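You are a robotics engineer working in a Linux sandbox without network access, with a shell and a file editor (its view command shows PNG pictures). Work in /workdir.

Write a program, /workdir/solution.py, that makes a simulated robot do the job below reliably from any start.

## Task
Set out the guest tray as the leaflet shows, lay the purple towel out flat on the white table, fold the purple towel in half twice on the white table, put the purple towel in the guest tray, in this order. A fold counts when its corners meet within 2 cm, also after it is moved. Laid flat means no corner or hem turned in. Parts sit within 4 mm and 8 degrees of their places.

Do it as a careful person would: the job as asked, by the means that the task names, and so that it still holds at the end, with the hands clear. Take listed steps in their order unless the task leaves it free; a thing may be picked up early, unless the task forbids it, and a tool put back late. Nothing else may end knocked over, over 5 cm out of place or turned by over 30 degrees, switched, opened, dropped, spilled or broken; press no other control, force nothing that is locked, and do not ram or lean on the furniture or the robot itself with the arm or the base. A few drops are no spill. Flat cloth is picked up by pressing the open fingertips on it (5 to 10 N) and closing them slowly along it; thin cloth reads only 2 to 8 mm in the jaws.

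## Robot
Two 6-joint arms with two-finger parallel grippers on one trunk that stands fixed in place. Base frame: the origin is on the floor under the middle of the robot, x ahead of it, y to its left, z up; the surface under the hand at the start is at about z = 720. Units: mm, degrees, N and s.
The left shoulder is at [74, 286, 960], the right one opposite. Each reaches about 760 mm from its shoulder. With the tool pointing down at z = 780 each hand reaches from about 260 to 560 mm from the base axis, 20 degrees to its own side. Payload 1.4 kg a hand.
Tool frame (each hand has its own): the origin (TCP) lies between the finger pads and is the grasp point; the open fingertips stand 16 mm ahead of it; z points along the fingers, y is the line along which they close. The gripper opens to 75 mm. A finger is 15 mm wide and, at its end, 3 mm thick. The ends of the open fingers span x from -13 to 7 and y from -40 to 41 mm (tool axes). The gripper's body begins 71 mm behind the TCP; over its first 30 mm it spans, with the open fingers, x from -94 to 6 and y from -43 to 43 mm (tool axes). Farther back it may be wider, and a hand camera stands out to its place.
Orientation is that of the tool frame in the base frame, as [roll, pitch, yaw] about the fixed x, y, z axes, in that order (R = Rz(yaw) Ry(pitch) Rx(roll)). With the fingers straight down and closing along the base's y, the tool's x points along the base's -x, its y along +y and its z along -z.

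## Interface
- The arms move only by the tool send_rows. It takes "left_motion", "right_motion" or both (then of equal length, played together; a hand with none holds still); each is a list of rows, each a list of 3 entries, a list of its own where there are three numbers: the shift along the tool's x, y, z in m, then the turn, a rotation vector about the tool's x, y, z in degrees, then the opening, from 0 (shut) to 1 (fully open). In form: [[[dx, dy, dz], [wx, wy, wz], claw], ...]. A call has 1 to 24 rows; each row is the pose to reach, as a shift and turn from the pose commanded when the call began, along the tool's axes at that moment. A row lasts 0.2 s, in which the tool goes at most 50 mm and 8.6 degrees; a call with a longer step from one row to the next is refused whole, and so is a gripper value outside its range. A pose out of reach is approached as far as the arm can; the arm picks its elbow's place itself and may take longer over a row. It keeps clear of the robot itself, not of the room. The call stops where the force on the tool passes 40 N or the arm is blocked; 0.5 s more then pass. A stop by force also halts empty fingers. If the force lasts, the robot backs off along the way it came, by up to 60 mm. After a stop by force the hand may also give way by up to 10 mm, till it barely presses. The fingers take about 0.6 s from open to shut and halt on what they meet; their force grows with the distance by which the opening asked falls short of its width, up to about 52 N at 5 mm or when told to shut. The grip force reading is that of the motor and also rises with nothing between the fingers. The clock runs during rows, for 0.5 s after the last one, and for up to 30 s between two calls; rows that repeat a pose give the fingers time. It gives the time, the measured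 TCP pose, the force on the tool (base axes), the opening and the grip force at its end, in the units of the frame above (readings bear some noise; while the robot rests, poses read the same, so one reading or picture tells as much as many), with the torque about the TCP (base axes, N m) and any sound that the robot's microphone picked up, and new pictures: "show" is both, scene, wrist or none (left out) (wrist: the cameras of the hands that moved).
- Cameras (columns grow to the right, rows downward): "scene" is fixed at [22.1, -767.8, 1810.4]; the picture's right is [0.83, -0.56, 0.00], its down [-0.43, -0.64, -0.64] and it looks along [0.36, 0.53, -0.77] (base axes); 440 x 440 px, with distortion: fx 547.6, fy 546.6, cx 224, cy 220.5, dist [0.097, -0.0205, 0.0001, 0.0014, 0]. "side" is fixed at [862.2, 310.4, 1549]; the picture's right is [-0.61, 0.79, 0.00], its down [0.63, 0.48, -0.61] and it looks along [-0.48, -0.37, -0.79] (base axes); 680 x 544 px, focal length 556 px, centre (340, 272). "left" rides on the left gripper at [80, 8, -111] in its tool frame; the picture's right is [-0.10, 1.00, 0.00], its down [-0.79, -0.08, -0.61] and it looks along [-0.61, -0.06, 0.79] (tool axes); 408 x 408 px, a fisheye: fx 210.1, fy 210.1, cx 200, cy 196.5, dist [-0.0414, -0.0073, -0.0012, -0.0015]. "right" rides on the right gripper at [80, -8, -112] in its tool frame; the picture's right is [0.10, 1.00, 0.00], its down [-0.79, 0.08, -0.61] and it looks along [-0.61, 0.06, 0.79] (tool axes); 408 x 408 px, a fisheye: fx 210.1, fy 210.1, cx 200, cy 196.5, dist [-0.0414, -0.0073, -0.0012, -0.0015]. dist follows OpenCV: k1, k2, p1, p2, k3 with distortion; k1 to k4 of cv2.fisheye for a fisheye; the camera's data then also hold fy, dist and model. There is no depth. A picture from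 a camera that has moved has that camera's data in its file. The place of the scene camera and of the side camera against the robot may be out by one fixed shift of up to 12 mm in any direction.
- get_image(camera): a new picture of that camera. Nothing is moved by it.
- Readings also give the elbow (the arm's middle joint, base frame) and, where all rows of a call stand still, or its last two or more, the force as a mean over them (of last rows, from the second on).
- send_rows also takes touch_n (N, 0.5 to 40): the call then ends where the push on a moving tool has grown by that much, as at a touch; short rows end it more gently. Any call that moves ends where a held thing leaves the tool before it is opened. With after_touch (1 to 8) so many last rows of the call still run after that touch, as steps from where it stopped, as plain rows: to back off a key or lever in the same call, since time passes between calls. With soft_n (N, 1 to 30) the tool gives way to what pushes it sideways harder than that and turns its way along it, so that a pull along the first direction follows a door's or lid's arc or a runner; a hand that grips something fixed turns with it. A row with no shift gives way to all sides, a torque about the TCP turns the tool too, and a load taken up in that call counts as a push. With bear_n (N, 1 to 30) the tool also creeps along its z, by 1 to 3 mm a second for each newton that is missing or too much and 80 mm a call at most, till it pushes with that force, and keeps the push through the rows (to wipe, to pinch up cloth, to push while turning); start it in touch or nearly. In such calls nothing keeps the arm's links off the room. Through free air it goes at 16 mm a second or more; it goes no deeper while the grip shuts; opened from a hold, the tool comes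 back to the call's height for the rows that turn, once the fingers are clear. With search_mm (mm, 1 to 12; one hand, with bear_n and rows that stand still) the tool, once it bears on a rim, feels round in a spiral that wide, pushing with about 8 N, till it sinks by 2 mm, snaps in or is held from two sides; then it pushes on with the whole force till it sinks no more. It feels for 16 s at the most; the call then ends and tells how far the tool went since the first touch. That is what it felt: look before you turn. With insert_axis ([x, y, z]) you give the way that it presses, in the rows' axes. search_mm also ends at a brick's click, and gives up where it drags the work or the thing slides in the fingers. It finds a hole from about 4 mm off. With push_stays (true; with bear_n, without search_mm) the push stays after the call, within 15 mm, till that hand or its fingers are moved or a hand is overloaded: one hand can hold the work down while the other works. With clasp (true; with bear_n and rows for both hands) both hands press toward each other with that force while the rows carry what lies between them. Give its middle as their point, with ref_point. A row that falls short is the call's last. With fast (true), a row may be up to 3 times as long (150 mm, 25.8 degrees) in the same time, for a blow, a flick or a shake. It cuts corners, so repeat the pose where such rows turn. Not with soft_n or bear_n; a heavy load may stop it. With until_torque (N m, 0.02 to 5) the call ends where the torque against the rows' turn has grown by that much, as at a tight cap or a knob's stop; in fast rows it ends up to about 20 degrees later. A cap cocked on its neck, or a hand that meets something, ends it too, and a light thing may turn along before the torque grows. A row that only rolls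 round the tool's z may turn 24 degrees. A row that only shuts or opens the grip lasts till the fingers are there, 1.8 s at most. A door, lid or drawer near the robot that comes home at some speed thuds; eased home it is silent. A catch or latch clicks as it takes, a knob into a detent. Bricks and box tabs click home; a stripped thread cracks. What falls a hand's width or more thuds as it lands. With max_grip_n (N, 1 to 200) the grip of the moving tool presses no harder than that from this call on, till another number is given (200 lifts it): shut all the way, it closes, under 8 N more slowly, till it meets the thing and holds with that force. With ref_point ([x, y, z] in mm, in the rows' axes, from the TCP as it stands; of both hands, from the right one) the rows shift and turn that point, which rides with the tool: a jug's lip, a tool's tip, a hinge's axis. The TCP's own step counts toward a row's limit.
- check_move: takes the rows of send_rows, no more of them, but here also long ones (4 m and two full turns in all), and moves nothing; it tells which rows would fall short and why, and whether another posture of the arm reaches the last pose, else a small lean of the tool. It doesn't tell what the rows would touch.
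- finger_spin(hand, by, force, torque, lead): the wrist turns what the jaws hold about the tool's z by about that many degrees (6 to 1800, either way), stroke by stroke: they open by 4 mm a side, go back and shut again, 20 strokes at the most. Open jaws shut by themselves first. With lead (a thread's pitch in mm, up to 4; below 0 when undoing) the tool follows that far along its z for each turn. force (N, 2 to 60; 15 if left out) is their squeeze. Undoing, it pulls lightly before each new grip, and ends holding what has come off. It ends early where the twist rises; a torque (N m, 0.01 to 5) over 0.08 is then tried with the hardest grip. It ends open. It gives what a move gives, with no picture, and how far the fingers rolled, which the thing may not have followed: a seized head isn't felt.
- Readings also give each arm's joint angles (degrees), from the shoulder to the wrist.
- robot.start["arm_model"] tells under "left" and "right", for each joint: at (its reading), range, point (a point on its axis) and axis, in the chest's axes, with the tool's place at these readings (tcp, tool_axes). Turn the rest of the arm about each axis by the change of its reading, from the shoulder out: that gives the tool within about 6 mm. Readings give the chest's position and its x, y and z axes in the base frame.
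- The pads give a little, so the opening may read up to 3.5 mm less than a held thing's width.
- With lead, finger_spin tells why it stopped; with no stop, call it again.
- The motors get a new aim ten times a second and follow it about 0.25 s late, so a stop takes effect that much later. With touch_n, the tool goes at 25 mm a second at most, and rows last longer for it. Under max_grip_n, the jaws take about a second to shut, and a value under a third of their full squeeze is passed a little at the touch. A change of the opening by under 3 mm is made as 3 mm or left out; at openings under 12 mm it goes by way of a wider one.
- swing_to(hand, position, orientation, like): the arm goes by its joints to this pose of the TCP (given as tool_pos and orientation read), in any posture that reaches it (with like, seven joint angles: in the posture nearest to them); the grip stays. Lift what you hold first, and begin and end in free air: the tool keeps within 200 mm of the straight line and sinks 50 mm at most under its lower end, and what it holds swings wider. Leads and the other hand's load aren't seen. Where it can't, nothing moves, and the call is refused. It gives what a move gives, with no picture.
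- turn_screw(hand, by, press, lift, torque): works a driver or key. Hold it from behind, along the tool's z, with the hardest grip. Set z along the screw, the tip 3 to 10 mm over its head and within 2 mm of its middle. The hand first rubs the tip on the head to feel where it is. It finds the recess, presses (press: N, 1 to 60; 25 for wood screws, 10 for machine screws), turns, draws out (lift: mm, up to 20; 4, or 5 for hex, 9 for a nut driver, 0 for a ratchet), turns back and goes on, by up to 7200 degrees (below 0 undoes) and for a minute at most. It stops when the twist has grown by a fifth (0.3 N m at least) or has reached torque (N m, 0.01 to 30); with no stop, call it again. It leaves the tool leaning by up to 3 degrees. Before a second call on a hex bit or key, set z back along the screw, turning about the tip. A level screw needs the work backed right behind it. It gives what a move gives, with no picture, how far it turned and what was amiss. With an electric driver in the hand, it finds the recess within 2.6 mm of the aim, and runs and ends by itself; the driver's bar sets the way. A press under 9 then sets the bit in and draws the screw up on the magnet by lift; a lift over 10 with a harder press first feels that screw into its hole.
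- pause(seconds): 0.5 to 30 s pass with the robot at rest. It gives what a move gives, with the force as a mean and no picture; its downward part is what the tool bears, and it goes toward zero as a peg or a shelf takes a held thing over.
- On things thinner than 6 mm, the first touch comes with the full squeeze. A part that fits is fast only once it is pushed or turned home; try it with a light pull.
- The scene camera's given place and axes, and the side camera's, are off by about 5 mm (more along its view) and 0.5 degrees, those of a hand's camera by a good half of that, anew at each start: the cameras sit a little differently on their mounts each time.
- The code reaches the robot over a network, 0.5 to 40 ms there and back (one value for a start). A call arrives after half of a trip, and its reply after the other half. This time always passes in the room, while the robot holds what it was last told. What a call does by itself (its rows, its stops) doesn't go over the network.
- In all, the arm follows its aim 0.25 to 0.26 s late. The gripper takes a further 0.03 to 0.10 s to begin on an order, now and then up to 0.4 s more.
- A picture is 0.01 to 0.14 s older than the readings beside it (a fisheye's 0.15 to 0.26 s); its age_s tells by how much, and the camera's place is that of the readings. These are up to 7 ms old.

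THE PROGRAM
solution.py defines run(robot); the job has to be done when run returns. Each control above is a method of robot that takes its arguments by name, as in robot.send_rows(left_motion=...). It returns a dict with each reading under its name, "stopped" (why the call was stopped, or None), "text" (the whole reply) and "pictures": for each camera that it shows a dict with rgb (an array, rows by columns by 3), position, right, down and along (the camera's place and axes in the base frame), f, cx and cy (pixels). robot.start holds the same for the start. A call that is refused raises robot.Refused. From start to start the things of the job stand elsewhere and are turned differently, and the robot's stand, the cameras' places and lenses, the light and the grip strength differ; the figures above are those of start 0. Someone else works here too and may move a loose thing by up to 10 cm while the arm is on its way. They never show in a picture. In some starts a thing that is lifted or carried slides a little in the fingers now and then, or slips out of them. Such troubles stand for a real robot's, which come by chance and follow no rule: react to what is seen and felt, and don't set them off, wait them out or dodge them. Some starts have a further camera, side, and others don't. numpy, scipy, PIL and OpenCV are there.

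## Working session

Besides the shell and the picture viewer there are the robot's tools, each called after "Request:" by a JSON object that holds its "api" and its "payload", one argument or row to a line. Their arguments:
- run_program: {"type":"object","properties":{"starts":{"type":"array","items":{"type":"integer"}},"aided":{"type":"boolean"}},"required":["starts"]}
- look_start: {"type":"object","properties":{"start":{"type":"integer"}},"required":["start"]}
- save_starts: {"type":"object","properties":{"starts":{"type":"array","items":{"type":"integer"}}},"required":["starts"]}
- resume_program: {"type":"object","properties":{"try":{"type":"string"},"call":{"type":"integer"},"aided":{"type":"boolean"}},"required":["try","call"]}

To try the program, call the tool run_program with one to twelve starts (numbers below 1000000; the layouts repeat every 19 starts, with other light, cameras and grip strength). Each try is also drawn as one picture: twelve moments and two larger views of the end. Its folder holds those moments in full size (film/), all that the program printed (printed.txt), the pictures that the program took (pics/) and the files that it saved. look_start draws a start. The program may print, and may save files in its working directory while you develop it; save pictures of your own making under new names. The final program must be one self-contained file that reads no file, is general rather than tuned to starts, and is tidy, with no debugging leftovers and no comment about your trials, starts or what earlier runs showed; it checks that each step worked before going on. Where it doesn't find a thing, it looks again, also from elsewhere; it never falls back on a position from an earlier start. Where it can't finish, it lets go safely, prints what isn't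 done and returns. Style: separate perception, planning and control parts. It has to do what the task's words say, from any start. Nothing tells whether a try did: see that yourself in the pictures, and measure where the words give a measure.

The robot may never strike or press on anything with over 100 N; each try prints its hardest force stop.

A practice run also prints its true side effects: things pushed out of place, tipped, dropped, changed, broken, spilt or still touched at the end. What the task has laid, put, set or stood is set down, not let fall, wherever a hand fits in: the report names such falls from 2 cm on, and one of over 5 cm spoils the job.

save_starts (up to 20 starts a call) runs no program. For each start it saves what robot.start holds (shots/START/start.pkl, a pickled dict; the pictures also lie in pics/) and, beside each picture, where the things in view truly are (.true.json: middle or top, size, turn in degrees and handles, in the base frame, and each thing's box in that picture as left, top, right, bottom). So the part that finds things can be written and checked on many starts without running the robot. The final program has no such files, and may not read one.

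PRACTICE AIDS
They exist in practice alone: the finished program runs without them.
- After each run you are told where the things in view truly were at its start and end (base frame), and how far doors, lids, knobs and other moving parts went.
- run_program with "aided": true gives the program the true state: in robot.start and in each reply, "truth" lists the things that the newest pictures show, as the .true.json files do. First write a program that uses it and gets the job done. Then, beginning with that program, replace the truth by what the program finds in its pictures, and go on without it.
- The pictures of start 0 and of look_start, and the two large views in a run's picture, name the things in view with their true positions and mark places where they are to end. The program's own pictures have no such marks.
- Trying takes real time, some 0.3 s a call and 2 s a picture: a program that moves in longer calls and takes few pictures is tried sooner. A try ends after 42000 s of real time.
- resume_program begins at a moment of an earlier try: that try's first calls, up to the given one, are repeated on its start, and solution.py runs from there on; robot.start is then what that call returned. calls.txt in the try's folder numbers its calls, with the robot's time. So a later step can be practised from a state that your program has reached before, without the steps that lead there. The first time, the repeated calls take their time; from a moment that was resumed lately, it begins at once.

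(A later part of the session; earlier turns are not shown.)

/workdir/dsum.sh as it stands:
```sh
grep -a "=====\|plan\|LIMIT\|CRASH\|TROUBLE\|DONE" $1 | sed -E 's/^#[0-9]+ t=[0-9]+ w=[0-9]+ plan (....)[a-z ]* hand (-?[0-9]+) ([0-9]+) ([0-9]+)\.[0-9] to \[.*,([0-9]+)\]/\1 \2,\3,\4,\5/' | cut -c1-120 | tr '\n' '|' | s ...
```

Request:
{"api": "run_program", "payload": {
  "starts": [171,172,173,174,175,176,177,178,179,180,181,182],
  "aided": true
}}

```text
start 171: the program ran to its end; ended at 309 s after 209 calls; force stops 0; side effects: none; picture: runs/046_start171/film.png
truly, at the start (base frame, mm): small shampoo bottle middle [465.0, -385.0, 770.0], turned -83.0 degrees; small conditioner bottle middle [530.0, -315.0, 770.0], turned -84.0 degrees; small body wash bottle middle [530.0, -385.0, 770.0], turned -97.0 degrees; small lotion bottle middle [465.0, -315.0, 770.0], turned -97.0 degrees; china soap dish middle [375.0, -323.0, 736.0], turned -88.0 degrees; guest soap middle [290.0, -395.0, 739.0], turned -92.0 degrees; cotton pad jar middle [387.0, -403.0, 756.0], turned -90.0 degrees; wooden jar lid middle [278.0, -320.0, 737.0], turned -88.0 degrees; purple towel middle [584.0, 277.0, 733.0], its own corners [[713.0, 147.0, 727.0], [669.0, 414.0, 723.0], [427.0, 391.0, 725.0], [495.0, 143.0, 723.0]], 53% lying open; white table top [615.0, -260.0, 720.0], turned -90.0 degrees; guest tray top [405.0, -55.0, 734.0], turned -90.0 degrees; bamboo guest tray middle [405.0, -112.0, 741.0], turned -90.0 degrees; green work board middle [395.0, -190.0, 724.0], turned -90.0 degrees
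truly, at the end (base frame, mm): small shampoo bottle middle [465.0, -385.0, 770.0], turned -83.0 degrees; small conditioner bottle middle [530.0, -315.0, 770.0], turned -84.0 degrees; small body wash bottle middle [530.0, -385.0, 770.0], turned -97.0 degrees; small lotion bottle middle [465.0, -315.0, 770.0], turned -97.0 degrees; china soap dish middle [375.0, -323.0, 736.0], turned -88.0 degrees; guest soap middle [290.0, -395.0, 739.0], turned -92.0 degrees; cotton pad jar middle [387.0, -403.0, 756.0], turned -90.0 degrees; wooden jar lid middle [278.0, -320.0, 737.0], turned -88.0 degrees; purple towel middle [400.0, -57.0, 749.0], its own corners [[462.0, 16.0, 757.0], [469.0, 18.0, 737.0], [462.0, 19.0, 743.0], [472.0, 25.0, 746.0]], 23% lying open; white table top [615.0, -260.0, 720.0], turned -90.0 degrees; guest tray top [405.0, -55.0, 734.0], turned -90.0 degrees; bamboo guest tray middle [405.0, -112.0, 741.0], turned -90.0 degrees; green work board middle [395.0, -190.0, 724.0], turned -90.0 degrees; guest tray leaflet middle [755.0, -262.0, 853.0], turned -97.0 degrees

start 172: the program ran to its end; ended at 321 s after 223 calls; force stops 0; side effects: none; picture: runs/046_start172/film.png
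truly, at the start (base frame, mm): small shampoo bottle middle [420.0, -409.0, 770.0], turned 45.0 degrees; small conditioner bottle middle [495.0, -301.0, 770.0], turned 177.0 degrees; small body wash bottle middle [480.0, -385.0, 770.0], turned -97.0 degrees; small lotion bottle middle [396.0, -299.0, 770.0], turned -4.0 degrees; china soap dish middle [325.0, -323.0, 736.0], turned -88.0 degrees; guest soap middle [240.0, -395.0, 739.0], turned -92.0 degrees; cotton pad jar middle [337.0, -403.0, 756.0], turned -90.0 degrees; wooden jar lid middle [228.0, -320.0, 737.0], turned -88.0 degrees; purple towel middle [547.0, 276.0, 733.0], its own corners [[581.0, 96.0, 727.0], [695.0, 342.0, 723.0], [482.0, 459.0, 725.0], [399.0, 215.0, 723.0]], 54% lying open; white table top [565.0, -260.0, 720.0], turned -90.0 degrees; guest tray top [355.0, -55.0, 734.0], turned -90.0 degrees; bamboo guest tray middle [355.0, -112.0, 741.0], turned -90.0 degrees; green work board middle [345.0, -190.0, 724.0], turned -90.0 degrees
truly, at the end (base frame, mm): small shampoo bottle middle [420.0, -409.0, 770.0], turned 45.0 degrees; small conditioner bottle middle [495.0, -301.0, 770.0], turned 177.0 degrees; small body wash bottle middle [480.0, -385.0, 770.0], turned -97.0 degrees; small lotion bottle middle [396.0, -299.0, 770.0], turned -4.0 degrees; china soap dish middle [325.0, -323.0, 736.0], turned -88.0 degrees; guest soap middle [240.0, -395.0, 739.0], turned -92.0 degrees; cotton pad jar middle [337.0, -403.0, 756.0], turned -90.0 degrees; wooden jar lid middle [228.0, -320.0, 737.0], turned -88.0 degrees; purple towel middle [359.0, -50.0, 748.0], its own corners [[430.0, 24.0, 762.0], [440.0, 28.0, 737.0], [435.0, 28.0, 742.0], [434.0, 31.0, 748.0]], 25% lying open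; white table top [565.0, -260.0, 720.0], turned -90.0 degrees; guest tray top [355.0, -55.0, 734.0], turned -90.0 degrees; bamboo guest tray middle [355.0, -112.0, 741.0], turned -90.0 degrees; green work board middle [345.0, -190.0, 724.0], turned -90.0 degrees; guest tray leaflet middle [648.0, -135.0, 853.0], turned -89.0 degrees

start 173: the program ran to its end; ended at 268 s after 184 calls; force stops 0; side effects: none; picture: runs/046_start173/film.png
truly, at the start (base frame, mm): small shampoo bottle middle [415.0, -435.0, 770.0], turned -83.0 degrees; small conditioner bottle middle [488.0, -356.0, 770.0], turned -94.0 degrees; small body wash bottle middle [480.0, -435.0, 770.0], turned -97.0 degrees; small lotion bottle middle [415.0, -365.0, 770.0], turned -97.0 degrees; china soap dish middle [325.0, -373.0, 736.0], turned -88.0 degrees; guest soap middle [240.0, -445.0, 739.0], turned -92.0 degrees; cotton pad jar middle [354.0, -460.0, 756.0], turned -68.0 degrees; wooden jar lid middle [228.0, -370.0, 737.0], turned -88.0 degrees; purple towel middle [569.0, 234.0, 733.0], its own corners [[618.0, 57.0, 727.0], [711.0, 312.0, 723.0], [489.0, 411.0, 725.0], [426.0, 160.0, 723.0]], 54% lying open; white table top [565.0, -310.0, 720.0], turned -90.0 degrees; guest tray top [355.0, -105.0, 734.0], turned -90.0 degrees; bamboo guest tray middle [355.0, -162.0, 741.0], turned -90.0 degrees; green work board middle [345.0, -240.0, 724.0], turned -90.0 degrees
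truly, at the end (base frame, mm): small shampoo bottle middle [415.0, -435.0, 770.0], turned -83.0 degrees; small conditioner bottle middle [488.0, -356.0, 770.0], turned -94.0 degrees; small body wash bottle middle [480.0, -435.0, 770.0], turned -97.0 degrees; small lotion bottle middle [415.0, -365.0, 770.0], turned -97.0 degrees; china soap dish middle [325.0, -373.0, 736.0], turned -88.0 degrees; guest soap middle [240.0, -445.0, 739.0], turned -92.0 degrees; cotton pad jar middle [354.0, -460.0, 756.0], turned -68.0 degrees; wooden jar lid middle [228.0, -370.0, 737.0], turned -88.0 degrees; purple towel middle [359.0, 128.0, 732.0], its own corners [[474.0, 158.0, 741.0], [470.0, 159.0, 723.0], [467.0, 158.0, 728.0], [474.0, 180.0, 729.0]], 28% lying open; white table top [565.0, -310.0, 720.0], turned -90.0 degrees; guest tray top [355.0, -105.0, 734.0], turned -90.0 degrees; bamboo guest tray middle [355.0, -162.0, 741.0], turned -90.0 degrees; green work board middle [345.0, -240.0, 724.0], turned -90.0 degrees; guest tray leaflet middle [666.0, -341.0, 853.0], turned -91.0 degrees

start 174: the program ran to its end; ended at 248 s after 169 calls; force stops 0; side effects: none; picture: runs/046_start174/film.png
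truly, at the start (base frame, mm): small shampoo bottle middle [415.0, -535.0, 770.0], turned -83.0 degrees; small conditioner bottle middle [472.0, -473.0, 770.0], turned -117.0 degrees; small body wash bottle middle [494.0, -548.0, 770.0], turned 58.0 degrees; small lotion bottle middle [415.0, -465.0, 770.0], turned -97.0 degrees; china soap dish middle [325.0, -473.0, 736.0], turned -88.0 degrees; guest soap middle [240.0, -545.0, 739.0], turned -92.0 degrees; cotton pad jar middle [308.0, -548.0, 756.0], turned 90.0 degrees; wooden jar lid middle [228.0, -470.0, 737.0], turned -88.0 degrees; purple towel middle [564.0, 101.0, 733.0], its own corners [[630.0, -70.0, 727.0], [697.0, 193.0, 723.0], [466.0, 270.0, 725.0], [429.0, 14.0, 723.0]], 54% lying open; white table top [565.0, -410.0, 720.0], turned -90.0 degrees; guest tray top [355.0, -205.0, 734.0], turned -90.0 degrees; green work board middle [345.0, -340.0, 724.0], turned -90.0 degrees; bamboo guest tray middle [355.0, -262.0, 741.0], turned -90.0 degrees; guest tray leaflet middle [680.0, -424.0, 853.0], turned -94.0 degrees
truly, at the end (base frame, mm): small shampoo bottle middle [415.0, -535.0, 770.0], turned -83.0 degrees; small conditioner bottle middle [472.0, -473.0, 770.0], turned -117.0 degrees; small body wash bottle middle [494.0, -548.0, 770.0], turned 58.0 degrees; small lotion bottle middle [415.0, -465.0, 770.0], turned -97.0 degrees; china soap dish middle [325.0, -473.0, 736.0], turned -88.0 degrees; guest soap middle [240.0, -545.0, 739.0], turned -92.0 degrees; cotton pad jar middle [308.0, -548.0, 756.0], turned 90.0 degrees; wooden jar lid middle [228.0, -470.0, 737.0], turned -88.0 degrees; purple towel middle [341.0, 77.0, 732.0], its own corners [[459.0, 107.0, 741.0], [452.0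, 111.0, 723.0], [451.0, 115.0, 728.0], [449.0, 136.0, 732.0]], 28% lying open; white table top [565.0, -410.0, 720.0], turned -90.0 degrees; guest tray top [355.0, -205.0, 734.0], turned -90.0 degrees; bamboo guest tray middle [355.0, -262.0, 741.0], turned -90.0 degrees; green work board middle [345.0, -340.0, 724.0], turned -90.0 degrees; guest tray leaflet middle [680.0, -424.0, 853.0], turned -94.0 degrees

start 175: the program ran to its end; ended at 266 s after 181 calls; force stops 0; side effects: none; picture: runs/046_start175/film.png
truly, at the start (base frame, mm): small shampoo bottle middle [416.0, -413.0, 770.0], turned -79.0 degrees; small conditioner bottle middle [493.0, -369.0, 770.0], turned -118.0 degrees; small body wash bottle middle [480.0, -435.0, 770.0], turned -97.0 degrees; small lotion bottle middle [415.0, -365.0, 770.0], turned -97.0 degrees; china soap dish middle [325.0, -373.0, 736.0], turned -88.0 degrees; guest soap middle [240.0, -445.0, 739.0], turned -92.0 degrees; cotton pad jar middle [337.0, -453.0, 756.0], turned -90.0 degrees; wooden jar lid middle [228.0, -370.0, 737.0], turned -88.0 degrees; purple towel middle [539.0, 226.0, 733.0], its own corners [[567.0, 45.0, 727.0], [689.0, 288.0, 723.0], [479.0, 412.0, 725.0], [389.0, 170.0, 723.0]], 54% lying open; white table top [565.0, -310.0, 720.0], turned -90.0 degrees; guest tray top [355.0, -105.0, 734.0], turned -90.0 degrees; bamboo guest tray middle [355.0, -162.0, 741.0], turned -90.0 degrees; green work board middle [345.0, -240.0, 724.0], turned -90.0 degrees
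truly, at the end (base frame, mm): small shampoo bottle middle [416.0, -413.0, 770.0], turned -79.0 degrees; small conditioner bottle middle [493.0, -369.0, 770.0], turned -118.0 degrees; small body wash bottle middle [480.0, -435.0, 770.0], turned -97.0 degrees; small lotion bottle middle [415.0, -365.0, 770.0], turned -97.0 degrees; china soap dish middle [325.0, -373.0, 736.0], turned -88.0 degrees; guest soap middle [240.0, -445.0, 739.0], turned -92.0 degrees; cotton pad jar middle [337.0, -453.0, 756.0], turned -90.0 degrees; wooden jar lid middle [228.0, -370.0, 737.0], turned -88.0 degrees; purple towel middle [342.0, 125.0, 731.0], its own corners [[456.0, 155.0, 746.0], [454.0, 164.0, 723.0], [450.0, 170.0, 727.0], [450.0, 171.0, 734.0]], 28% lying open; white table top [565.0, -310.0, 720.0], turned -90.0 degrees; guest tray top [355.0, -105.0, 734.0], turned -90.0 degrees; bamboo guest tray middle [355.0, -162.0, 741.0], turned -90.0 degrees; green work board middle [345.0, -240.0, 724.0], turned -90.0 degrees; guest tray leaflet middle [692.0, -209.0, 853.0], turned -85.0 degrees

start 176: the program ran to its end; ended at 280 s after 183 calls; force stops 0; side effects: none; picture: runs/046_start176/film.png
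truly, at the start (base frame, mm): small shampoo bottle middle [412.0, -472.0, 770.0], turned -106.0 degrees; small conditioner bottle middle [480.0, -415.0, 770.0], turned -84.0 degrees; small body wash bottle middle [480.0, -485.0, 770.0], turned -97.0 degrees; small lotion bottle middle [415.0, -415.0, 770.0], turned -97.0 degrees; china soap dish middle [325.0, -423.0, 736.0], turned -88.0 degrees; guest soap middle [240.0, -495.0, 739.0], turned -92.0 degrees; cotton pad jar middle [337.0, -503.0, 756.0], turned -90.0 degrees; wooden jar lid middle [228.0, -420.0, 737.0], turned -88.0 degrees; purple towel middle [529.0, 171.0, 733.0], its own corners [[549.0, -11.0, 727.0], [681.0, 226.0, 723.0], [477.0, 358.0, 725.0], [376.0, 121.0, 723.0]], 54% lying open; white table top [565.0, -360.0, 720.0], turned -90.0 degrees; guest tray top [355.0, -155.0, 734.0], turned -90.0 degrees; bamboo guest tray middle [355.0, -212.0, 741.0], turned -90.0 degrees; green work board middle [345.0, -290.0, 724.0], turned -90.0 degrees
truly, at the end (base frame, mm): small shampoo bottle middle [412.0, -472.0, 770.0], turned -106.0 degrees; small conditioner bottle middle [480.0, -415.0, 770.0], turned -84.0 degrees; small body wash bottle middle [480.0, -485.0, 770.0], turned -97.0 degrees; small lotion bottle middle [415.0, -415.0, 770.0], turned -97.0 degrees; china soap dish middle [325.0, -423.0, 736.0], turned -88.0 degrees; guest soap middle [240.0, -495.0, 739.0], turned -92.0 degrees; cotton pad jar middle [337.0, -503.0, 756.0], turned -90.0 degrees; wooden jar lid middle [228.0, -420.0, 737.0], turned -88.0 degrees; purple towel middle [349.0, 93.0, 732.0], its own corners [[463.0, 119.0, 750.0], [462.0, 132.0, 723.0], [461.0, 130.0, 729.0], [458.0, 137.0, 734.0]], 27%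 lying open; white table top [565.0, -360.0, 720.0], turned -90.0 degrees; guest tray top [355.0, -155.0, 734.0], turned -90.0 degrees; bamboo guest tray middle [355.0, -212.0, 741.0], turned -90.0 degrees; green work board middle [345.0, -290.0, 724.0], turned -90.0 degrees; guest tray leaflet middle [673.0, -268.0, 853.0], turned -99.0 degrees

start 177: the program ran to its end; ended at 267 s after 182 calls; force stops 0; side effects: none; picture: runs/046_start177/film.png
truly, at the start (base frame, mm): small shampoo bottle middle [419.0, -410.0, 770.0], turned 89.0 degrees; small conditioner bottle middle [480.0, -365.0, 770.0], turned -84.0 degrees; small body wash bottle middle [480.0, -435.0, 770.0], turned -97.0 degrees; small lotion bottle middle [415.0, -365.0, 770.0], turned -97.0 degrees; china soap dish middle [325.0, -373.0, 736.0], turned -88.0 degrees; guest soap middle [240.0, -445.0, 739.0], turned -92.0 degrees; cotton pad jar middle [352.0, -469.0, 756.0], turned -22.0 degrees; wooden jar lid middle [228.0, -370.0, 737.0], turned -88.0 degrees; purple towel middle [524.0, 222.0, 733.0], its own corners [[579.0, 47.0, 727.0], [663.0, 305.0, 723.0], [438.0, 396.0, 725.0], [384.0, 144.0, 723.0]], 54% lying open; white table top [565.0, -310.0, 720.0], turned -90.0 degrees; guest tray top [355.0, -105.0, 734.0], turned -90.0 degrees; bamboo guest tray middle [355.0, -162.0, 741.0], turned -90.0 degrees; green work board middle [345.0, -240.0, 724.0], turned -90.0 degrees
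truly, at the end (base frame, mm): small shampoo bottle middle [419.0, -410.0, 770.0], turned 89.0 degrees; small conditioner bottle middle [480.0, -365.0, 770.0], turned -84.0 degrees; small body wash bottle middle [480.0, -435.0, 770.0], turned -97.0 degrees; small lotion bottle middle [415.0, -365.0, 770.0], turned -97.0 degrees; china soap dish middle [325.0, -373.0, 736.0], turned -88.0 degrees; guest soap middle [240.0, -445.0, 739.0], turned -92.0 degrees; cotton pad jar middle [352.0, -469.0, 756.0], turned -22.0 degrees; wooden jar lid middle [228.0, -370.0, 737.0], turned -88.0 degrees; purple towel middle [339.0, 126.0, 731.0], its own corners [[452.0, 155.0, 749.0], [451.0, 163.0, 723.0], [449.0, 168.0, 728.0], [448.0, 165.0, 734.0]], 27% lying open; white table top [565.0, -310.0, 720.0], turned -90.0 degrees; guest tray top [355.0, -105.0, 734.0], turned -90.0 degrees; bamboo guest tray middle [355.0, -162.0, 741.0], turned -90.0 degrees; green work board middle [345.0, -240.0, 724.0], turned -90.0 degrees; guest tray leaflet middle [678.0, -303.0, 853.0], turned -97.0 degrees

start 178: the program ran to its end; ended at 320 s after 220 calls; force stops 0; side effects: none; picture: runs/046_start178/film.png
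truly, at the start (base frame, mm): small shampoo bottle middle [402.0, -365.0, 770.0], turned -173.0 degrees; small conditioner bottle middle [480.0, -265.0, 770.0], turned -84.0 degrees; small body wash bottle middle [480.0, -335.0, 770.0], turned -97.0 degrees; small lotion bottle middle [415.0, -265.0, 770.0], turned -97.0 degrees; china soap dish middle [325.0, -273.0, 736.0], turned -88.0 degrees; guest soap middle [240.0, -345.0, 739.0], turned -92.0 degrees; cotton pad jar middle [337.0, -353.0, 756.0], turned -90.0 degrees; wooden jar lid middle [228.0, -270.0, 737.0], turned -88.0 degrees; purple towel middle [464.0, 329.0, 733.0], its own corners [[498.0, 149.0, 727.0], [612.0, 396.0, 723.0], [398.0, 512.0, 725.0], [316.0, 268.0, 723.0]], 54% lying open; white table top [565.0, -210.0, 720.0], turned -90.0 degrees; guest tray top [355.0, -5.0, 734.0], turned -90.0 degrees; bamboo guest tray middle [355.0, -62.0, 741.0], turned -90.0 degrees; green work board middle [345.0, -140.0, 724.0], turned -90.0 degrees
truly, at the end (base frame, mm): small shampoo bottle middle [402.0, -365.0, 770.0], turned -173.0 degrees; small conditioner bottle middle [480.0, -265.0, 770.0], turned -84.0 degrees; small body wash bottle middle [480.0, -335.0, 770.0], turned -97.0 degrees; small lotion bottle middle [415.0, -265.0, 770.0], turned -97.0 degrees; china soap dish middle [325.0, -273.0, 736.0], turned -88.0 degrees; guest soap middle [240.0, -345.0, 739.0], turned -92.0 degrees; cotton pad jar middle [337.0, -353.0, 756.0], turned -90.0 degrees; wooden jar lid middle [228.0, -270.0, 737.0], turned -88.0 degrees; purple towel middle [354.0, 0.0, 748.0], its own corners [[434.0, 75.0, 753.0], [433.0, 69.0, 737.0], [424.0, 79.0, 742.0], [425.0, 82.0, 747.0]], 25% lying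 open; white table top [565.0, -210.0, 720.0], turned -90.0 degrees; guest tray top [355.0, -5.0, 734.0], turned -90.0 degrees; bamboo guest tray middle [355.0, -62.0, 741.0], turned -90.0 degrees; green work board middle [345.0, -140.0, 724.0], turned -90.0 degrees; guest tray leaflet middle [671.0, -221.0, 853.0], turned -104.0 degrees

start 179: the program ran to its end; ended at 267 s after 183 calls; force stops 0; side effects: none; picture: runs/046_start179/film.png
truly, at the start (base frame, mm): small shampoo bottle middle [415.0, -435.0, 770.0], turned -83.0 degrees; small conditioner bottle middle [480.0, -365.0, 770.0], turned -84.0 degrees; small body wash bottle middle [480.0, -435.0, 770.0], turned -97.0 degrees; small lotion bottle middle [415.0, -365.0, 770.0], turned -97.0 degrees; china soap dish middle [325.0, -373.0, 736.0], turned -88.0 degrees; guest soap middle [266.0, -464.0, 739.0], turned 86.0 degrees; cotton pad jar middle [337.0, -453.0, 756.0], turned -90.0 degrees; wooden jar lid middle [228.0, -370.0, 737.0], turned -88.0 degrees; purple towel middle [510.0, 218.0, 733.0], its own corners [[566.0, 43.0, 727.0], [649.0, 301.0, 723.0], [423.0, 392.0, 725.0], [370.0, 139.0, 723.0]], 54% lying open; white table top [565.0, -310.0, 720.0], turned -90.0 degrees; guest tray top [355.0, -105.0, 734.0], turned -90.0 degrees; bamboo guest tray middle [355.0, -162.0, 741.0], turned -90.0 degrees; green work board middle [345.0, -240.0, 724.0], turned -90.0 degrees
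truly, at the end (base frame, mm): small shampoo bottle middle [415.0, -435.0, 770.0], turned -83.0 degrees; small conditioner bottle middle [480.0, -365.0, 770.0], turned -84.0 degrees; small body wash bottle middle [480.0, -435.0, 770.0], turned -97.0 degrees; small lotion bottle middle [415.0, -365.0, 770.0], turned -97.0 degrees; china soap dish middle [325.0, -373.0, 736.0], turned -88.0 degrees; guest soap middle [266.0, -464.0, 739.0], turned 86.0 degrees; cotton pad jar middle [337.0, -453.0, 756.0], turned -90.0 degrees; wooden jar lid middle [228.0, -370.0, 737.0], turned -88.0 degrees; purple towel middle [361.0, 127.0, 732.0], its own corners [[478.0, 153.0, 742.0], [470.0, 155.0, 723.0], [469.0, 157.0, 728.0], [476.0, 184.0, 727.0]], 29% lying open; white table top [565.0, -310.0, 720.0], turned -90.0 degrees; guest tray top [355.0, -105.0, 734.0], turned -90.0 degrees; bamboo guest tray middle [355.0, -162.0, 741.0], turned -90.0 degrees; green work board middle [345.0, -240.0, 724.0], turned -90.0 degrees; guest tray leaflet middle [675.0, -307.0, 853.0], turned -103.0 degrees

start 180: the program ran to its end; ended at 319 s after 218 calls; force stops 0; side effects: none; picture: runs/046_start180/film.png
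truly, at the start (base frame, mm): small shampoo bottle middle [515.0, -335.0, 770.0], turned -83.0 degrees; small conditioner bottle middle [580.0, -265.0, 770.0], turned -84.0 degrees; small body wash bottle middle [580.0, -335.0, 770.0], turned -97.0 degrees; small lotion bottle middle [515.0, -265.0, 770.0], turned -97.0 degrees; china soap dish middle [425.0, -273.0, 736.0], turned -88.0 degrees; guest soap middle [367.0, -366.0, 739.0], turned 102.0 degrees; cotton pad jar middle [437.0, -353.0, 756.0], turned -90.0 degrees; wooden jar lid middle [328.0, -270.0, 737.0], turned -88.0 degrees; purple towel middle [586.0, 359.0, 733.0], its own corners [[662.0, 192.0, 727.0], [714.0, 458.0, 723.0], [479.0, 522.0, 725.0], [456.0, 265.0, 723.0]], 54% lying open; white table top [665.0, -210.0, 720.0], turned -90.0 degrees; guest tray top [455.0, -5.0, 734.0], turned -90.0 degrees; bamboo guest tray middle [455.0, -62.0, 741.0], turned -90.0 degrees; green work board middle [445.0, -140.0, 724.0], turned -90.0 degrees
truly, at the end (base frame, mm): small shampoo bottle middle [515.0, -335.0, 770.0], turned -83.0 degrees; small conditioner bottle middle [580.0, -265.0, 770.0], turned -84.0 degrees; small body wash bottle middle [580.0, -335.0, 770.0], turned -97.0 degrees; small lotion bottle middle [515.0, -265.0, 770.0], turned -97.0 degrees; china soap dish middle [425.0, -273.0, 736.0], turned -88.0 degrees; guest soap middle [367.0, -366.0, 739.0], turned 102.0 degrees; cotton pad jar middle [437.0, -353.0, 756.0], turned -90.0 degrees; wooden jar lid middle [328.0, -270.0, 737.0], turned -88.0 degrees; purple towel middle [462.0, -7.0, 749.0], its own corners [[539.0, 64.0, 753.0], [531.0, 66.0, 737.0], [539.0, 69.0, 738.0], [536.0, 80.0, 748.0]], 25% lying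 open; white table top [665.0, -210.0, 720.0], turned -90.0 degrees; guest tray top [455.0, -5.0, 734.0], turned -90.0 degrees; bamboo guest tray middle [455.0, -62.0, 741.0], turned -90.0 degrees; green work board middle [445.0, -140.0, 724.0], turned -90.0 degrees; guest tray leaflet middle [742.0, -105.0, 853.0], turned -89.0 degrees

start 181: the program ran to its end; ended at 275 s after 193 calls; force stops 0; side effects: none; picture: runs/046_start181/film.png
truly, at the start (base frame, mm): small shampoo bottle middle [421.0, -505.0, 770.0], turned -33.0 degrees; small conditioner bottle middle [480.0, -415.0, 770.0], turned -84.0 degrees; small body wash bottle middle [480.0, -485.0, 770.0], turned -97.0 degrees; small lotion bottle middle [415.0, -415.0, 770.0], turned -97.0 degrees; china soap dish middle [325.0, -423.0, 736.0], turned -88.0 degrees; guest soap middle [240.0, -495.0, 739.0], turned -92.0 degrees; cotton pad jar middle [337.0, -503.0, 756.0], turned -90.0 degrees; wooden jar lid middle [228.0, -420.0, 737.0], turned -88.0 degrees; purple towel middle [490.0, 188.0, 733.0], its own corners [[517.0, 7.0, 727.0], [640.0, 249.0, 723.0], [431.0, 374.0, 725.0], [340.0, 132.0, 723.0]], 54% lying open; white table top [565.0, -360.0, 720.0], turned -90.0 degrees; guest tray top [355.0, -155.0, 734.0], turned -90.0 degrees; bamboo guest tray middle [355.0, -212.0, 741.0], turned -90.0 degrees; green work board middle [345.0, -290.0, 724.0], turned -90.0 degrees
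truly, at the end (base frame, mm): small shampoo bottle middle [421.0, -505.0, 770.0], turned -33.0 degrees; small conditioner bottle middle [480.0, -415.0, 770.0], turned -84.0 degrees; small body wash bottle middle [480.0, -485.0, 770.0], turned -97.0 degrees; small lotion bottle middle [415.0, -415.0, 770.0], turned -97.0 degrees; china soap dish middle [325.0, -423.0, 736.0], turned -88.0 degrees; guest soap middle [240.0, -495.0, 739.0], turned -92.0 degrees; cotton pad jar middle [337.0, -503.0, 756.0], turned -90.0 degrees; wooden jar lid middle [228.0, -420.0, 737.0], turned -88.0 degrees; purple towel middle [339.0, 97.0, 732.0], its own corners [[458.0, 125.0, 740.0], [451.0, 136.0, 723.0], [447.0, 142.0, 727.0], [446.0, 145.0, 737.0]], 27% lying open; white table top [565.0, -360.0, 720.0], turned -90.0 degrees; guest tray top [355.0, -155.0, 734.0], turned -90.0 degrees; bamboo guest tray middle [355.0, -212.0, 741.0], turned -90.0 degrees; green work board middle [345.0, -290.0, 724.0], turned -90.0 degrees; guest tray leaflet middle [639.0, -300.0, 853.0], turned -88.0 degrees

start 182: the program ran to its end; ended at 278 s after 187 calls; force stops 0; side effects: none; picture: runs/046_start182/film.png
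truly, at the start (base frame, mm): small shampoo bottle middle [427.0, -461.0, 770.0], turned 150.0 degrees; small conditioner bottle middle [480.0, -365.0, 770.0], turned -84.0 degrees; small body wash bottle middle [403.0, -410.0, 770.0], turned -3.0 degrees; small lotion bottle middle [415.0, -365.0, 770.0], turned -97.0 degrees; china soap dish middle [325.0, -373.0, 736.0], turned -88.0 degrees; guest soap middle [240.0, -445.0, 739.0], turned -92.0 degrees; cotton pad jar middle [337.0, -453.0, 756.0], turned -90.0 degrees; wooden jar lid middle [228.0, -370.0, 737.0], turned -88.0 degrees; purple towel middle [565.0, 237.0, 733.0], its own corners [[585.0, 55.0, 727.0], [717.0, 292.0, 723.0], [513.0, 424.0, 725.0], [412.0, 187.0, 723.0]], 54% lying open; white table top [565.0, -310.0, 720.0], turned -90.0 degrees; guest tray top [355.0, -105.0, 734.0], turned -90.0 degrees; bamboo guest tray middle [355.0, -162.0, 741.0], turned -90.0 degrees; green work board middle [345.0, -240.0, 724.0], turned -90.0 degrees; guest tray leaflet middle [652.0, -405.0, 853.0], turned -95.0 degrees
truly, at the end (base frame, mm): small shampoo bottle middle [427.0, -461.0, 770.0], turned 150.0 degrees; small conditioner bottle middle [480.0, -365.0, 770.0], turned -84.0 degrees; small body wash bottle middle [403.0, -410.0, 770.0], turned -3.0 degrees; small lotion bottle middle [415.0, -365.0, 770.0], turned -97.0 degrees; china soap dish middle [325.0, -373.0, 736.0], turned -88.0 degrees; guest soap middle [240.0, -445.0, 739.0], turned -92.0 degrees; cotton pad jar middle [337.0, -453.0, 756.0], turned -90.0 degrees; wooden jar lid middle [228.0, -370.0, 737.0], turned -88.0 degrees; purple towel middle [337.0, 119.0, 732.0], its own corners [[448.0, 130.0, 740.0], [447.0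, 153.0, 723.0], [444.0, 153.0, 729.0], [449.0, 150.0, 734.0]], 26% lying open; white table top [565.0, -310.0, 720.0], turned -90.0 degrees; guest tray top [355.0, -105.0, 734.0], turned -90.0 degrees; bamboo guest tray middle [355.0, -162.0, 741.0], turned -90.0 degrees; green work board middle [345.0, -240.0, 724.0], turned -90.0 degrees
```

```bash
cd /workdir; for k in $(seq 171 182); do echo "== $k"; awk '/TOWEL STACKED/{f=1} f' runs/046_start$k/out.txt | sed -E "s/^#[0-9]+ t=[0-9]+ w=[0-9]+ //" | grep -E "TRIAL|pinched|peeled|STOPPED|CRASH|   #" | cut -c1-150 | head -14; done | head -150
```

```text
== 171
TRIAL B left TRUE [[461,258,744],[452,270,723],[454,265,729],[454,274,739]] 0.27
pinched [309,194,738] [-3,-3,11] 10.9 | [417,219,729] [-1,0,10] 12.9 |
peeled 0 12.6 TRUE [[421,230,799],[409,240,776],[412,235,787],[420,244,792]] 0.19
TRIAL E left TRUE [[446,256,741],[443,266,723],[438,263,730],[444,270,736]] 0.23
pinched [414,219,731] [2,2,12] 13.3 |
peeled 0 12.2 TRUE [[404,225,800],[402,232,774],[400,232,787],[406,237,794]] 0.17
TRIAL D left TRUE [[432,258,740],[434,264,723],[424,264,729],[431,270,734]] 0.22
pinched [416,220,729] [0,0,9] 12.6 |
peeled 0 11.9 TRUE [[416,234,805],[408,232,768],[406,239,781],[413,243,788]] 0.19
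TRIAL B left TRUE [[415,260,743],[424,264,723],[416,266,728],[421,273,735]] 0.22
pinched [419,221,730] [-1,1,9] 8.2 |
peeled 0 7.5 TRUE [[402,230,800],[423,235,781],[416,238,782],[426,238,788]] 0.19
== 172
TRIAL B left TRUE [[450,264,750],[449,273,723],[445,275,728],[442,277,734]] 0.27
pinched [297,191,734] [-2,-4,13] 8.8 | [419,214,725] [2,0,10] 12.8 |
peeled 0 12.6 TRUE [[414,240,823],[424,242,773],[422,248,787],[421,250,797]] 0.2
TRIAL A left TRUE [[439,264,747],[449,269,723],[440,271,728],[434,275,734]] 0.24
pinched [418,216,730] [0,2,12] 9.9 |
peeled 0 9.8 TRUE [[385,225,815],[431,229,784],[420,237,796],[401,248,803]] 0.19
TRIAL E left TRUE [[435,261,749],[445,265,723],[440,268,728],[435,273,734]] 0.24
pinched [411,212,726] [3,2,9] 12.6 |
peeled 0 12.3 TRUE [[382,222,826],[417,229,786],[416,232,797],[402,233,819]] 0.18
TRIAL B left TRUE [[437,258,748],[443,263,723],[440,264,728],[438,267,734]] 0.24
pinched [418,214,725] [0,1,8] 12.3 |
peeled 0 11.7 TRUE [[403,232,810],[425,231,773],[427,233,787],[411,241,807]] 0.2
== 173
== 174
== 175
== 176
== 177
== 178
TRIAL E left TRUE [[457,315,747],[457,320,723],[450,320,729],[449,329,735]] 0.27
pinched [310,243,734] [-3,-4,11] 11.6 | [418,264,729] [2,1,11] 11.6 |
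peeled 0 11.0 TRUE [[414,285,799],[428,271,767],[411,287,785],[413,297,795]] 0.17
TRIAL D left TRUE [[451,313,748],[446,295,723],[427,309,733],[442,323,747]] 0.22
pinched [422,266,726] [1,0,9] 11.6 |
peeled 0 11.4 TRUE [[429,289,813],[422,268,778],[427,288,781],[436,295,791]] 0.18
TRIAL A left TRUE [[441,315,745],[449,298,725],[436,316,732],[437,322,740]] 0.22
pinched [428,265,728] [2,2,10] 9.6 |
peeled 0 9.2 TRUE [[405,282,817],[433,261,782],[430,285,797],[420,289,812]] 0.18
TRIAL B left TRUE [[431,318,741],[442,302,724],[430,314,727],[430,321,732]] 0.21
pinched [427,268,730] [0,-1,10] 8.8 |
peeled 0 8.6 TRUE [[417,295,810],[435,275,784],[424,298,788],[419,303,798]] 0.19
== 179
== 180
TRIAL B left TRUE [[487,294,745],[487,302,723],[483,301,729],[480,311,738]] 0.28
pinched [332,236,735] [-1,-2,11] 8.4 | [438,257,730] [-1,0,10] 12.6 |
peeled 0 12.0 TRUE [[449,268,801],[437,270,777],[441,271,787],[451,278,797]] 0.19
TRIAL A left TRUE [[474,294,740],[472,296,723],[467,299,729],[465,309,740]] 0.23
pinched [444,257,731] [2,1,11] 13.0 |
peeled 0 11.8 TRUE [[440,262,804],[436,264,776],[432,268,783],[442,274,794]] 0.19
TRIAL E left TRUE [[484,292,734],[468,300,723],[478,297,724],[479,308,734]] 0.24
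pinched [434,256,732] [2,2,11] 14.8 |
peeled 0 14.7 TRUE [[427,257,788],[417,271,783],[422,265,785],[433,272,788]] 0.18
TRIAL B left TRUE [[471,295,738],[462,301,723],[467,299,726],[467,310,737]] 0.23
pinched [442,258,731] [2,1,8] 10.5 |
peeled 0 10.1 TRUE [[444,270,799],[449,272,774],[435,274,780],[448,282,789]] 0.19
== 181
== 182
TRIAL E right TRUE [[461,153,744],[464,165,723],[462,166,729],[460,171,735]] 0.27
pinched [409,126,733] [1,-2,10] 13.4 | [302,153,733] [-4,1,14] 12.5 |
   #183 t=271.7  ['right hand out of reach, approached as far as the arm can:row 3 (row 3: the arm would meet the other arm; short by 4.0 mm and 0.']
STOPPED a move ended early (right hand out of reach, approached as far as the arm can)
   #184 t=273.0  ['right hand out of reach, approached as far as the arm can:row 1 (row 1: the arm would meet the other arm; short by 16.0 mm and 0']
```

```bash
cd /workdir && python t45.py 046
```

```text
(u hemward, v outward, z) bottom to top
171 w7.8/8.2 1:[3,-12,6|4,5,15] w11.2/9.5 F[1,-5,6|6,2,18|6,-15,23]=17 S[2,-5,6|2,4,16|9,-12,21]=17 w10.9/12.9,13.3,12.6,8.2 E[-7,1,6|3,7,9|-7,-2,20]=13
172 w8.6/3.0 1:[-2,0,6|2,7,14] w7.8/7.8 F[-4,3,5|-4,5,11|-2,-10,24]=15 S[-4,2,5|-7,4,11|1,-9,27]=15 w8.8/12.8,9.9,12.6,12.3 E[-5,0,5|-6,3,11|-10,-4,25]=11
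173 w4.1/2.9 1:[0,-6,6|-4,12,11] w8.3/7.7 F[-2,-2,5|-3,21,8|1,0,20]=23 18 STOPPED the towel doesn't come round
174 w4.1/3.5 1:[0,-4,6|-4,11,13] w8.5/7.3 F[-2,3,5|-8,24,10|6,-3,22]=30 05 STOPPED the towel doesn't come round
175 w3.9/6.6 1:[-2,-1,6|-4,8,15] w7.8/11.7 F[-4,5,4|-5,6,11|2,-9,24]=17 29 STOPPED the towel doesn't come round
176 w6.4/2.6 1:[1,-5,6|-5,6,13] w7.5/8.4 F[0,-2,6|-3,4,11|0,-9,24]=13 60 STOPPED the towel doesn't come round
177 w7.4/6.2 1:[-1,0,6|-3,6,15] w8.2/7.7 F[-2,4,5|-2,1,11|-1,-7,23]=11 20 STOPPED the towel doesn't come round
178 w4.0/2.8 1:[-5,-2,6|-1,5,13] w6.6/8.8 F[-6,1,6|-3,9,12|-2,-4,25]=13 S[-7,0,6|-8,9,12|0,-5,24]=16 w11.6/11.6,11.6,9.6,8.8 E[-9,10,5|-8,13,10|1,6,16]=15
179 w4.0/3.2 1:[1,-3,6|-5,5,12] w6.1/8.3 F[0,2,5|0,29,5|6,-1,20]=31 01 STOPPED the towel doesn't come round
180 w4.0/3.0 1:[-2,-2,8|0,3,10] w6.3/8.9 F[-3,0,6|-3,10,15|-3,-8,26]=18 S[-4,-1,6|-7,9,15|0,-8,22]=18 w8.4/12.6,13.0,14.8,10.5 E[8,3,1|5,14,11|8,-2,16]=16
181 w3.8/5.8 1:[-1,-2,6|-6,6,11] w7.4/10.7,7.4 F[-3,5,4|-4,8,14|5,-12,23]=22 37 STOPPED the towel doesn't come round
182 w4.2/7.0 1:[-1,-4,6|-1,9,11] w8.6/11.5 F[-2,0,6|-4,4,12|-8,-13,27]=17 S[-2,1,6|-4,6,12|-3,-12,21]=18 each, approached as far as the arm can)
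```

```bash
cd /workdir && for k in 173 175 181; do echo "== $k"; grep -E "frame|inject|variant" runs/046_start$k/out.txt; awk '/TOWEL FOLD2/{f=1} f' runs/046_start$k/out.txt | sed -E "s/^#[0-9]+ t=[0-9]+ w=[0-9]+ //" | grep -E "survey|drawn|   #" | cut -c1-170 ; done
```

```text
== 173
inject 4 41 [0. 0. 0.] [-21.5  28.    0. ]
#18 t=31 w=95 variant -1.3
frame [-10.5  -2.    0. ] 0.0
drawn [412,225] -92 | [328,198] -53 | [341,208,733] [3,0,8] z 730
survey [[484,110],[352,268],[261,196],[374,36]] [133,116] [196,206] TRUE [[483,111,743],[482,112,723],[479,112,728],[497,127,730]] 0.29
drawn [326,210] -54 | [276,137] -15 | [273,152,733] [-1,3,7] z 731
survey [[424,35],[438,184],[259,215],[227,93]] [205,181] [126,150] TRUE [[452,161,743],[452,162,723],[449,160,728],[454,183,730]] 0.28
drawn [402,117] -13 | [421,108] -15 | [402,116,730] [-3,0,7] z 730
survey [[424,33],[442,184],[262,216],[227,95]] [206,183] [126,152] TRUE [[457,159,741],[455,160,723],[452,159,728],[458,181,729]] 0.28
drawn [404,117] -14 | [422,110] -15 | [405,118,730] [-4,2,7] z 731
survey [[426,31],[444,182],[265,217],[229,96]] [207,181] [126,152] TRUE [[461,156,741],[458,158,723],[455,157,728],[461,179,730]] 0.28
drawn [406,115] -15 | [423,110] -15 | [408,117,730] [-3,1,6] z 730
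survey [[428,30],[458,156],[260,208],[230,96]] [208,205] [116,130] TRUE [[463,155,741],[459,157,723],[457,156,728],[463,178,729]] 0.28
drawn [414,102] -17 | [427,102] -15 | [416,105,731] [-2,0,5] z 731
survey [[427,31],[446,182],[268,216],[231,95]] [207,181] [126,153] TRUE [[463,156,742],[459,158,723],[457,157,728],[463,178,729]] 0.28
drawn [408,115] -15 | [422,110] -15 | [411,115,730] [-1,0,7] z 731
survey [[426,30],[446,182],[260,208],[231,96]] [206,188] [116,153] TRUE [[463,156,741],[459,157,723],[456,156,728],[463,178,729]] 0.28
== 175
inject 4 43 [0. 0. 0.] [ 6.6 -2.7  0. ]
#18 t=31 w=99 variant -2.0
frame [ 5.6 -2.7  0. ] 0.0
drawn [420,226] -97 | [325,204] -56 | [339,209,734] [4,1,7] z 732
survey [[487,93],[370,269],[264,197],[378,24]] [129,128] [207,212] TRUE [[484,96,746],[489,103,723],[490,109,727],[491,111,734]] 0.27
drawn [334,208] -56 | [275,130] -15 | [275,142,734] [2,3,7] z 732
survey [[427,30],[452,155],[260,209],[231,84]] [203,199] [129,128] TRUE [[460,151,746],[460,159,723],[456,165,727],[456,167,734]] 0.27
drawn [411,101] -16 | [424,99] -15 | [412,103,732] [-3,0,7] z 731
survey [[427,31],[456,151],[260,209],[231,84]] [202,204] [128,124] TRUE [[460,151,746],[460,160,723],[456,166,727],[456,167,734]] 0.27
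drawn [413,100] -16 | [424,98] -15 | [414,101,732] [-3,0,5] z 732
survey [[427,32],[456,151],[260,209],[231,84]] [203,204] [128,123] TRUE [[461,152,746],[460,160,723],[456,166,727],[456,168,734]] 0.27
drawn [413,100] -16 | [424,99] -15 | [414,102,732] [-1,2,7] z 731
survey [[426,32],[456,151],[260,209],[231,84]] [202,204] [128,123] TRUE [[461,152,746],[460,161,723],[456,166,727],[456,168,734]] 0.27
drawn [413,100] -16 | [424,99] -15 | [415,102,732] [-2,0,6] z 732
survey [[427,32],[456,151],[260,209],[231,84]] [202,204] [128,123] TRUE [[462,152,746],[460,161,723],[456,167,727],[456,168,734]] 0.28
drawn [413,100] -16 | [424,99] -15 | [414,102,732] [-3,1,7] z 732
survey [[427,33],[456,151],[260,209],[231,84]] [202,204] [128,122] TRUE [[462,152,746],[460,161,723],[456,167,727],[456,168,734]] 0.28
== 181
#18 t=31 w=90 variant -55.7
frame [ 7.4 -6.4  0. ] 0.0
drawn [417,202] -96 | [322,177] -55 | [338,182,734] [3,1,7] z 732
survey [[482,62],[378,232],[263,166],[370,6]] [126,132] [193,200] TRUE [[481,64,746],[486,73,723],[488,80,727],[490,83,737]] 0.27
drawn [342,177] -62 | [276,94] -15 | [276,107,735] [0,3,6] z 733
survey [[426,5],[451,125],[242,168],[226,42]] [203,214] [127,123] TRUE [[449,128,745],[447,137,723],[443,143,727],[442,146,737]] 0.27
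drawn [410,71] -11 | [427,58] -15 | [415,69,732] [-3,2,7] z 732
survey [[426,2],[460,118],[252,172],[228,46]] [203,215] [128,121] TRUE [[458,122,744],[455,131,723],[451,137,727],[450,141,737]] 0.28
drawn [414,67] -14 | [428,61] -15 | [417,66,732] [-3,2,7] z 732
survey [[425,0],[462,115],[254,172],[229,47]] [202,216] [127,120] TRUE [[460,121,743],[456,131,723],[452,137,727],[451,140,737]] 0.27
drawn [415,66] -14 | [428,61] -15 | [417,66,732] [-1,2,7] z 732
survey [[425,0],[463,115],[256,172],[229,47]] [202,215] [128,120] TRUE [[462,120,742],[456,130,723],[453,136,727],[452,140,737]] 0.27
drawn [416,65] -14 | [428,61] -15 | [416,67,732] [-4,2,7] z 732
survey [[425,1],[465,114],[257,172],[229,47]] [201,216] [127,120] TRUE [[463,120,741],[456,131,723],[453,137,727],[452,140,737]] 0.27
drawn [416,66] -14 | [428,61] -15 | [418,66,732] [-2,2,7] z 732
survey [[425,0],[460,120],[259,173],[230,48]] [202,207] [128,124] TRUE [[465,119,740],[458,130,723],[454,136,727],[453,139,737]] 0.27
```

```bash
cd /workdir && cat src/f_towel.py
```

```text
# =============================================================================
# Perception: the towel
# =============================================================================

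CLOTH_RIM = 2.5
HEM_BAND = 7.5


def left_of(way):
    return vec(-way[1], way[0])


class Line:
    """A line on the table through `point`; `normal` points off the cloth."""

    def __init__(self, point, normal):
        self.point, self.normal = np.array(point[:2], float), unit(normal)

    def beyond(self, point):
        return float((point[:2] - self.point) @ self.normal)

    def moved(self, distance):
        return Line(self.point + self.normal * distance, self.normal)

    def foot(self, point):
        return point[:2] - self.normal * self.beyond(point)

    def meet(self, other):
        return np.linalg.solve([self.normal, other.normal], [self.normal @ self.point, other.normal @ other.point])


def line_through(found, middle, normal, length):
    """The line through most of these (place along, offset from) a line by `middle`; None if too few agree."""
    if len(found) < 5:
        return None
    places, shifts = np.array(found).T
    weights = (np.abs(shifts - np.median(shifts)) < 4 + 0.1 * length) * 1.0
    design = np.c_[np.ones(len(places)), places]
    for scale in (6.0, 3.0, 2.0, 2.0):
        shift, slope = np.linalg.solve(design.T @ (design * weights[:, None]) + np.diag([1e-6, 150.0]), design.T @ (weights * shifts))
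        weights = 1 / (1 + ((shifts - shift - slope * places) / scale) ** 2) ** 2
    if weights.sum() < 3.5:
        return None
    return Line(middle + normal * (shift + 0.25), normal - slope * left_of(normal))


class ClothSight:
    """What a few pictures show of the purple cloth, asked for by places in the world."""

    def __init__(self, *views):
        self.views = views
        self.layers = []
        for view in views:
            purple = np.clip(view.saturation / 0.3 - 0.5, 0, 1) * view.coloured(268, 27, 0.0, 25)
            self.layers.append(np.dstack([purple, view.unknown()]).astype(np.float32))

    def purple(self, places, z):
        """From 0 to 1 at each place, as the nearest camera that sees it has it; nan where none does."""
        points = np.concatenate([places, np.full(places.shape[:-1] + (1,), z)], axis=-1)
        result, nearest = np.full(places.shape[:-1], np.nan), np.full(places.shape[:-1], np.inf)
        for view, layers in zip(self.views, self.layers):
            values = sample(layers, view.project(points))
            distance = np.linalg.norm(points - view.camera.p, axis=-1)
            better = (values[..., 1] < 0.1) & (distance < nearest)
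            result[better], nearest[better] = values[..., 0][better], distance[better]
        return result

    def _across(self, middle, normal, length, z, offsets):
        """Pairs of a place along the line through `middle` and the purple at these offsets from it."""
        along = np.arange(-length / 2, length / 2 + 1, 3.0)
        return zip(along, self.purple(middle + along[:, None, None] * left_of(normal) + offsets[None, :, None] * normal, z))

    def border(self, middle, normal, length, z, reach=20.0, outermost=False):
        """The line near `middle` where the purple ends toward `normal`; None if it isn't seen."""
        offsets, found = np.arange(-reach - 10, reach + 4, 0.5), []
        for place, profile in self._across(middle, normal, length, z, offsets):
            ends = [k for k in np.flatnonzero((profile[:-1] > 0.5) & (profile[1:] <= 0.5))
                    if 20 <= k < len(offsets) - 6 and (profile[k - 20:k] > 0.5).all() and (profile[k + 1:k + 6] <= 0.5).all()]
            if ends:
                found.append((place, offsets[ends].max() if outermost else min(offsets[ends], key=abs)))
        return line_through(found, middle, normal, length)

    def base(self, middle, normal, length, reach):
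        """Where the cloth meets the table, seen from beyond that edge: its cut side is purple even at a hem."""
        offsets, found = np.arange(-reach, reach + 4, 0.5), []
        for place, profile in self._across(middle, normal, length, TABLE + 1, offsets):
            last = np.flatnonzero(profile > 0.15).max(initial=-1)
            if 0 <= last < len(offsets) - 5 and not np.isnan(profile[last:last + 5]).any():
                found.append((place, offsets[last]))
        return line_through(found, middle, normal, length)

    def edge(self, middle, normal, length, z, reach=20.0, hem=False):
        """An outer edge of the cloth. At a hem a white band lies beyond the purple."""
        if hem and all(Line(middle, normal).beyond(view.camera.p) > 50 for view in self.views):
            return self.base(middle, normal, length, max(reach, 20.0))
        line = self.border(middle, normal, length, z, reach, outermost=not hem)
        return line and line.moved(HEM_BAND if hem else -CLOTH_RIM)

    def stripe(self, middle, normal, length, z, reach=28.0):
        near = self.border(middle - normal * STRIPE_WIDTH / 2, normal, length, z, reach)
        far = near and self.border(near.point + near.normal * STRIPE_WIDTH, -near.normal, length, z, 7.0)
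        return far and Line((near.point + far.point) / 2, near.normal - far.normal)

    def corner(self, guess, way, side, z, reach, hems):
        """Where the edges that face `way` and `side` meet near the guess; None unless both are seen."""
        lines = [Line(guess, way), Line(guess, side)]
        for search in (reach, 8.0):
            for k in (1, 0):
                own, other = lines[k], lines[1 - k]
                middle = own.foot(own.meet(other) - other.normal * 45)
                lines[k] = self.edge(middle, own.normal, 66.0, z, search, hems[k])
                if lines[k] is None:
                    return None
        return lines[0].meet(lines[1])


class Outline:
    """The towel as it lies: its corners far right, far left, near left and near right, and the area it covers.

    `hems` tells whether the stripes run along its far edge, and whether along its right one.
    """

    def __init__(self, corners, area, hems):
        self.corners, self.area, self.hems = np.array(corners), area, hems
        self.far_right, self.far_left, self.near_left, self.near_right = self.corners
        self.middle = self.corners.mean(axis=0)
        self.ahead = unit(self.far_right + self.far_left - self.near_left - self.near_right)
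        self.left = left_of(self.ahead)
        self.half = vec(self.ahead @ (self.far_right + self.far_left - 2 * self.middle),
                        self.left @ (self.far_left + self.near_left - 2 * self.middle)) / 2
        self.lengths = vec(norm(self.far_right - self.near_right), norm(self.far_left - self.near_left))
        self.widths = vec(norm(self.near_left - self.near_right), norm(self.far_left - self.far_right))


def find_towel(sight, z, near_corner, far_corner):
    """The outline of the largest piece of purple cloth between these bounds; None unless it is seen well."""
    cell = 2.0
    places = np.stack(np.meshgrid(*[np.arange(low, high, cell) for low, high in zip(near_corner, far_corner)],
                                  indexing="ij"), axis=-1)
    purple = sight.purple(places, z)
    cloth = cv2.morphologyEx((purple > 0.5).astype(np.uint8), cv2.MORPH_OPEN, np.ones((3, 3)))
    cloth = ndimage.binary_fill_holes(cv2.morphologyEx(cloth, cv2.MORPH_CLOSE, np.ones((11, 11)), borderValue=0))
    labels, count = ndimage.label(cloth)
    if count == 0:
        return None
    cloth = labels == 1 + np.argmax(np.bincount(labels.ravel())[1:])
    around = ndimage.binary_dilation(cloth, iterations=3) & ~cloth
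    if cloth.sum() * cell ** 2 < 12000 or np.isnan(purple[around]).mean() > 0.25:
        return None
    slopes = np.array(np.gradient(cv2.GaussianBlur(np.nan_to_num(purple, nan=1.0), (0, 0), 1.5)))
    across_stripes = np.sum((slopes[0] + 1j * slopes[1])[ndimage.binary_erosion(cloth, iterations=6)] ** 2)
    grain = np.angle(across_stripes, deg=True) / 2
    ahead, hems = direction(wrap(grain, 90.0)), (abs(grain) < 45, abs(grain) >= 45)
    points, corners = places[cloth], []
    for end, flank in ((1, -1), (1, 1), (-1, 1), (-1, -1)):
        way, side = ahead * end, left_of(ahead) * flank
        rough = points[np.argmax(points @ (way + side))]
        fine = sight.corner(rough, way, side, z, 14.0, hems)
        corners.append(fine if fine is not None and norm(fine - rough) < 14 else rough)
    return Outline(corners, cloth.sum() * cell ** 2, hems)
```

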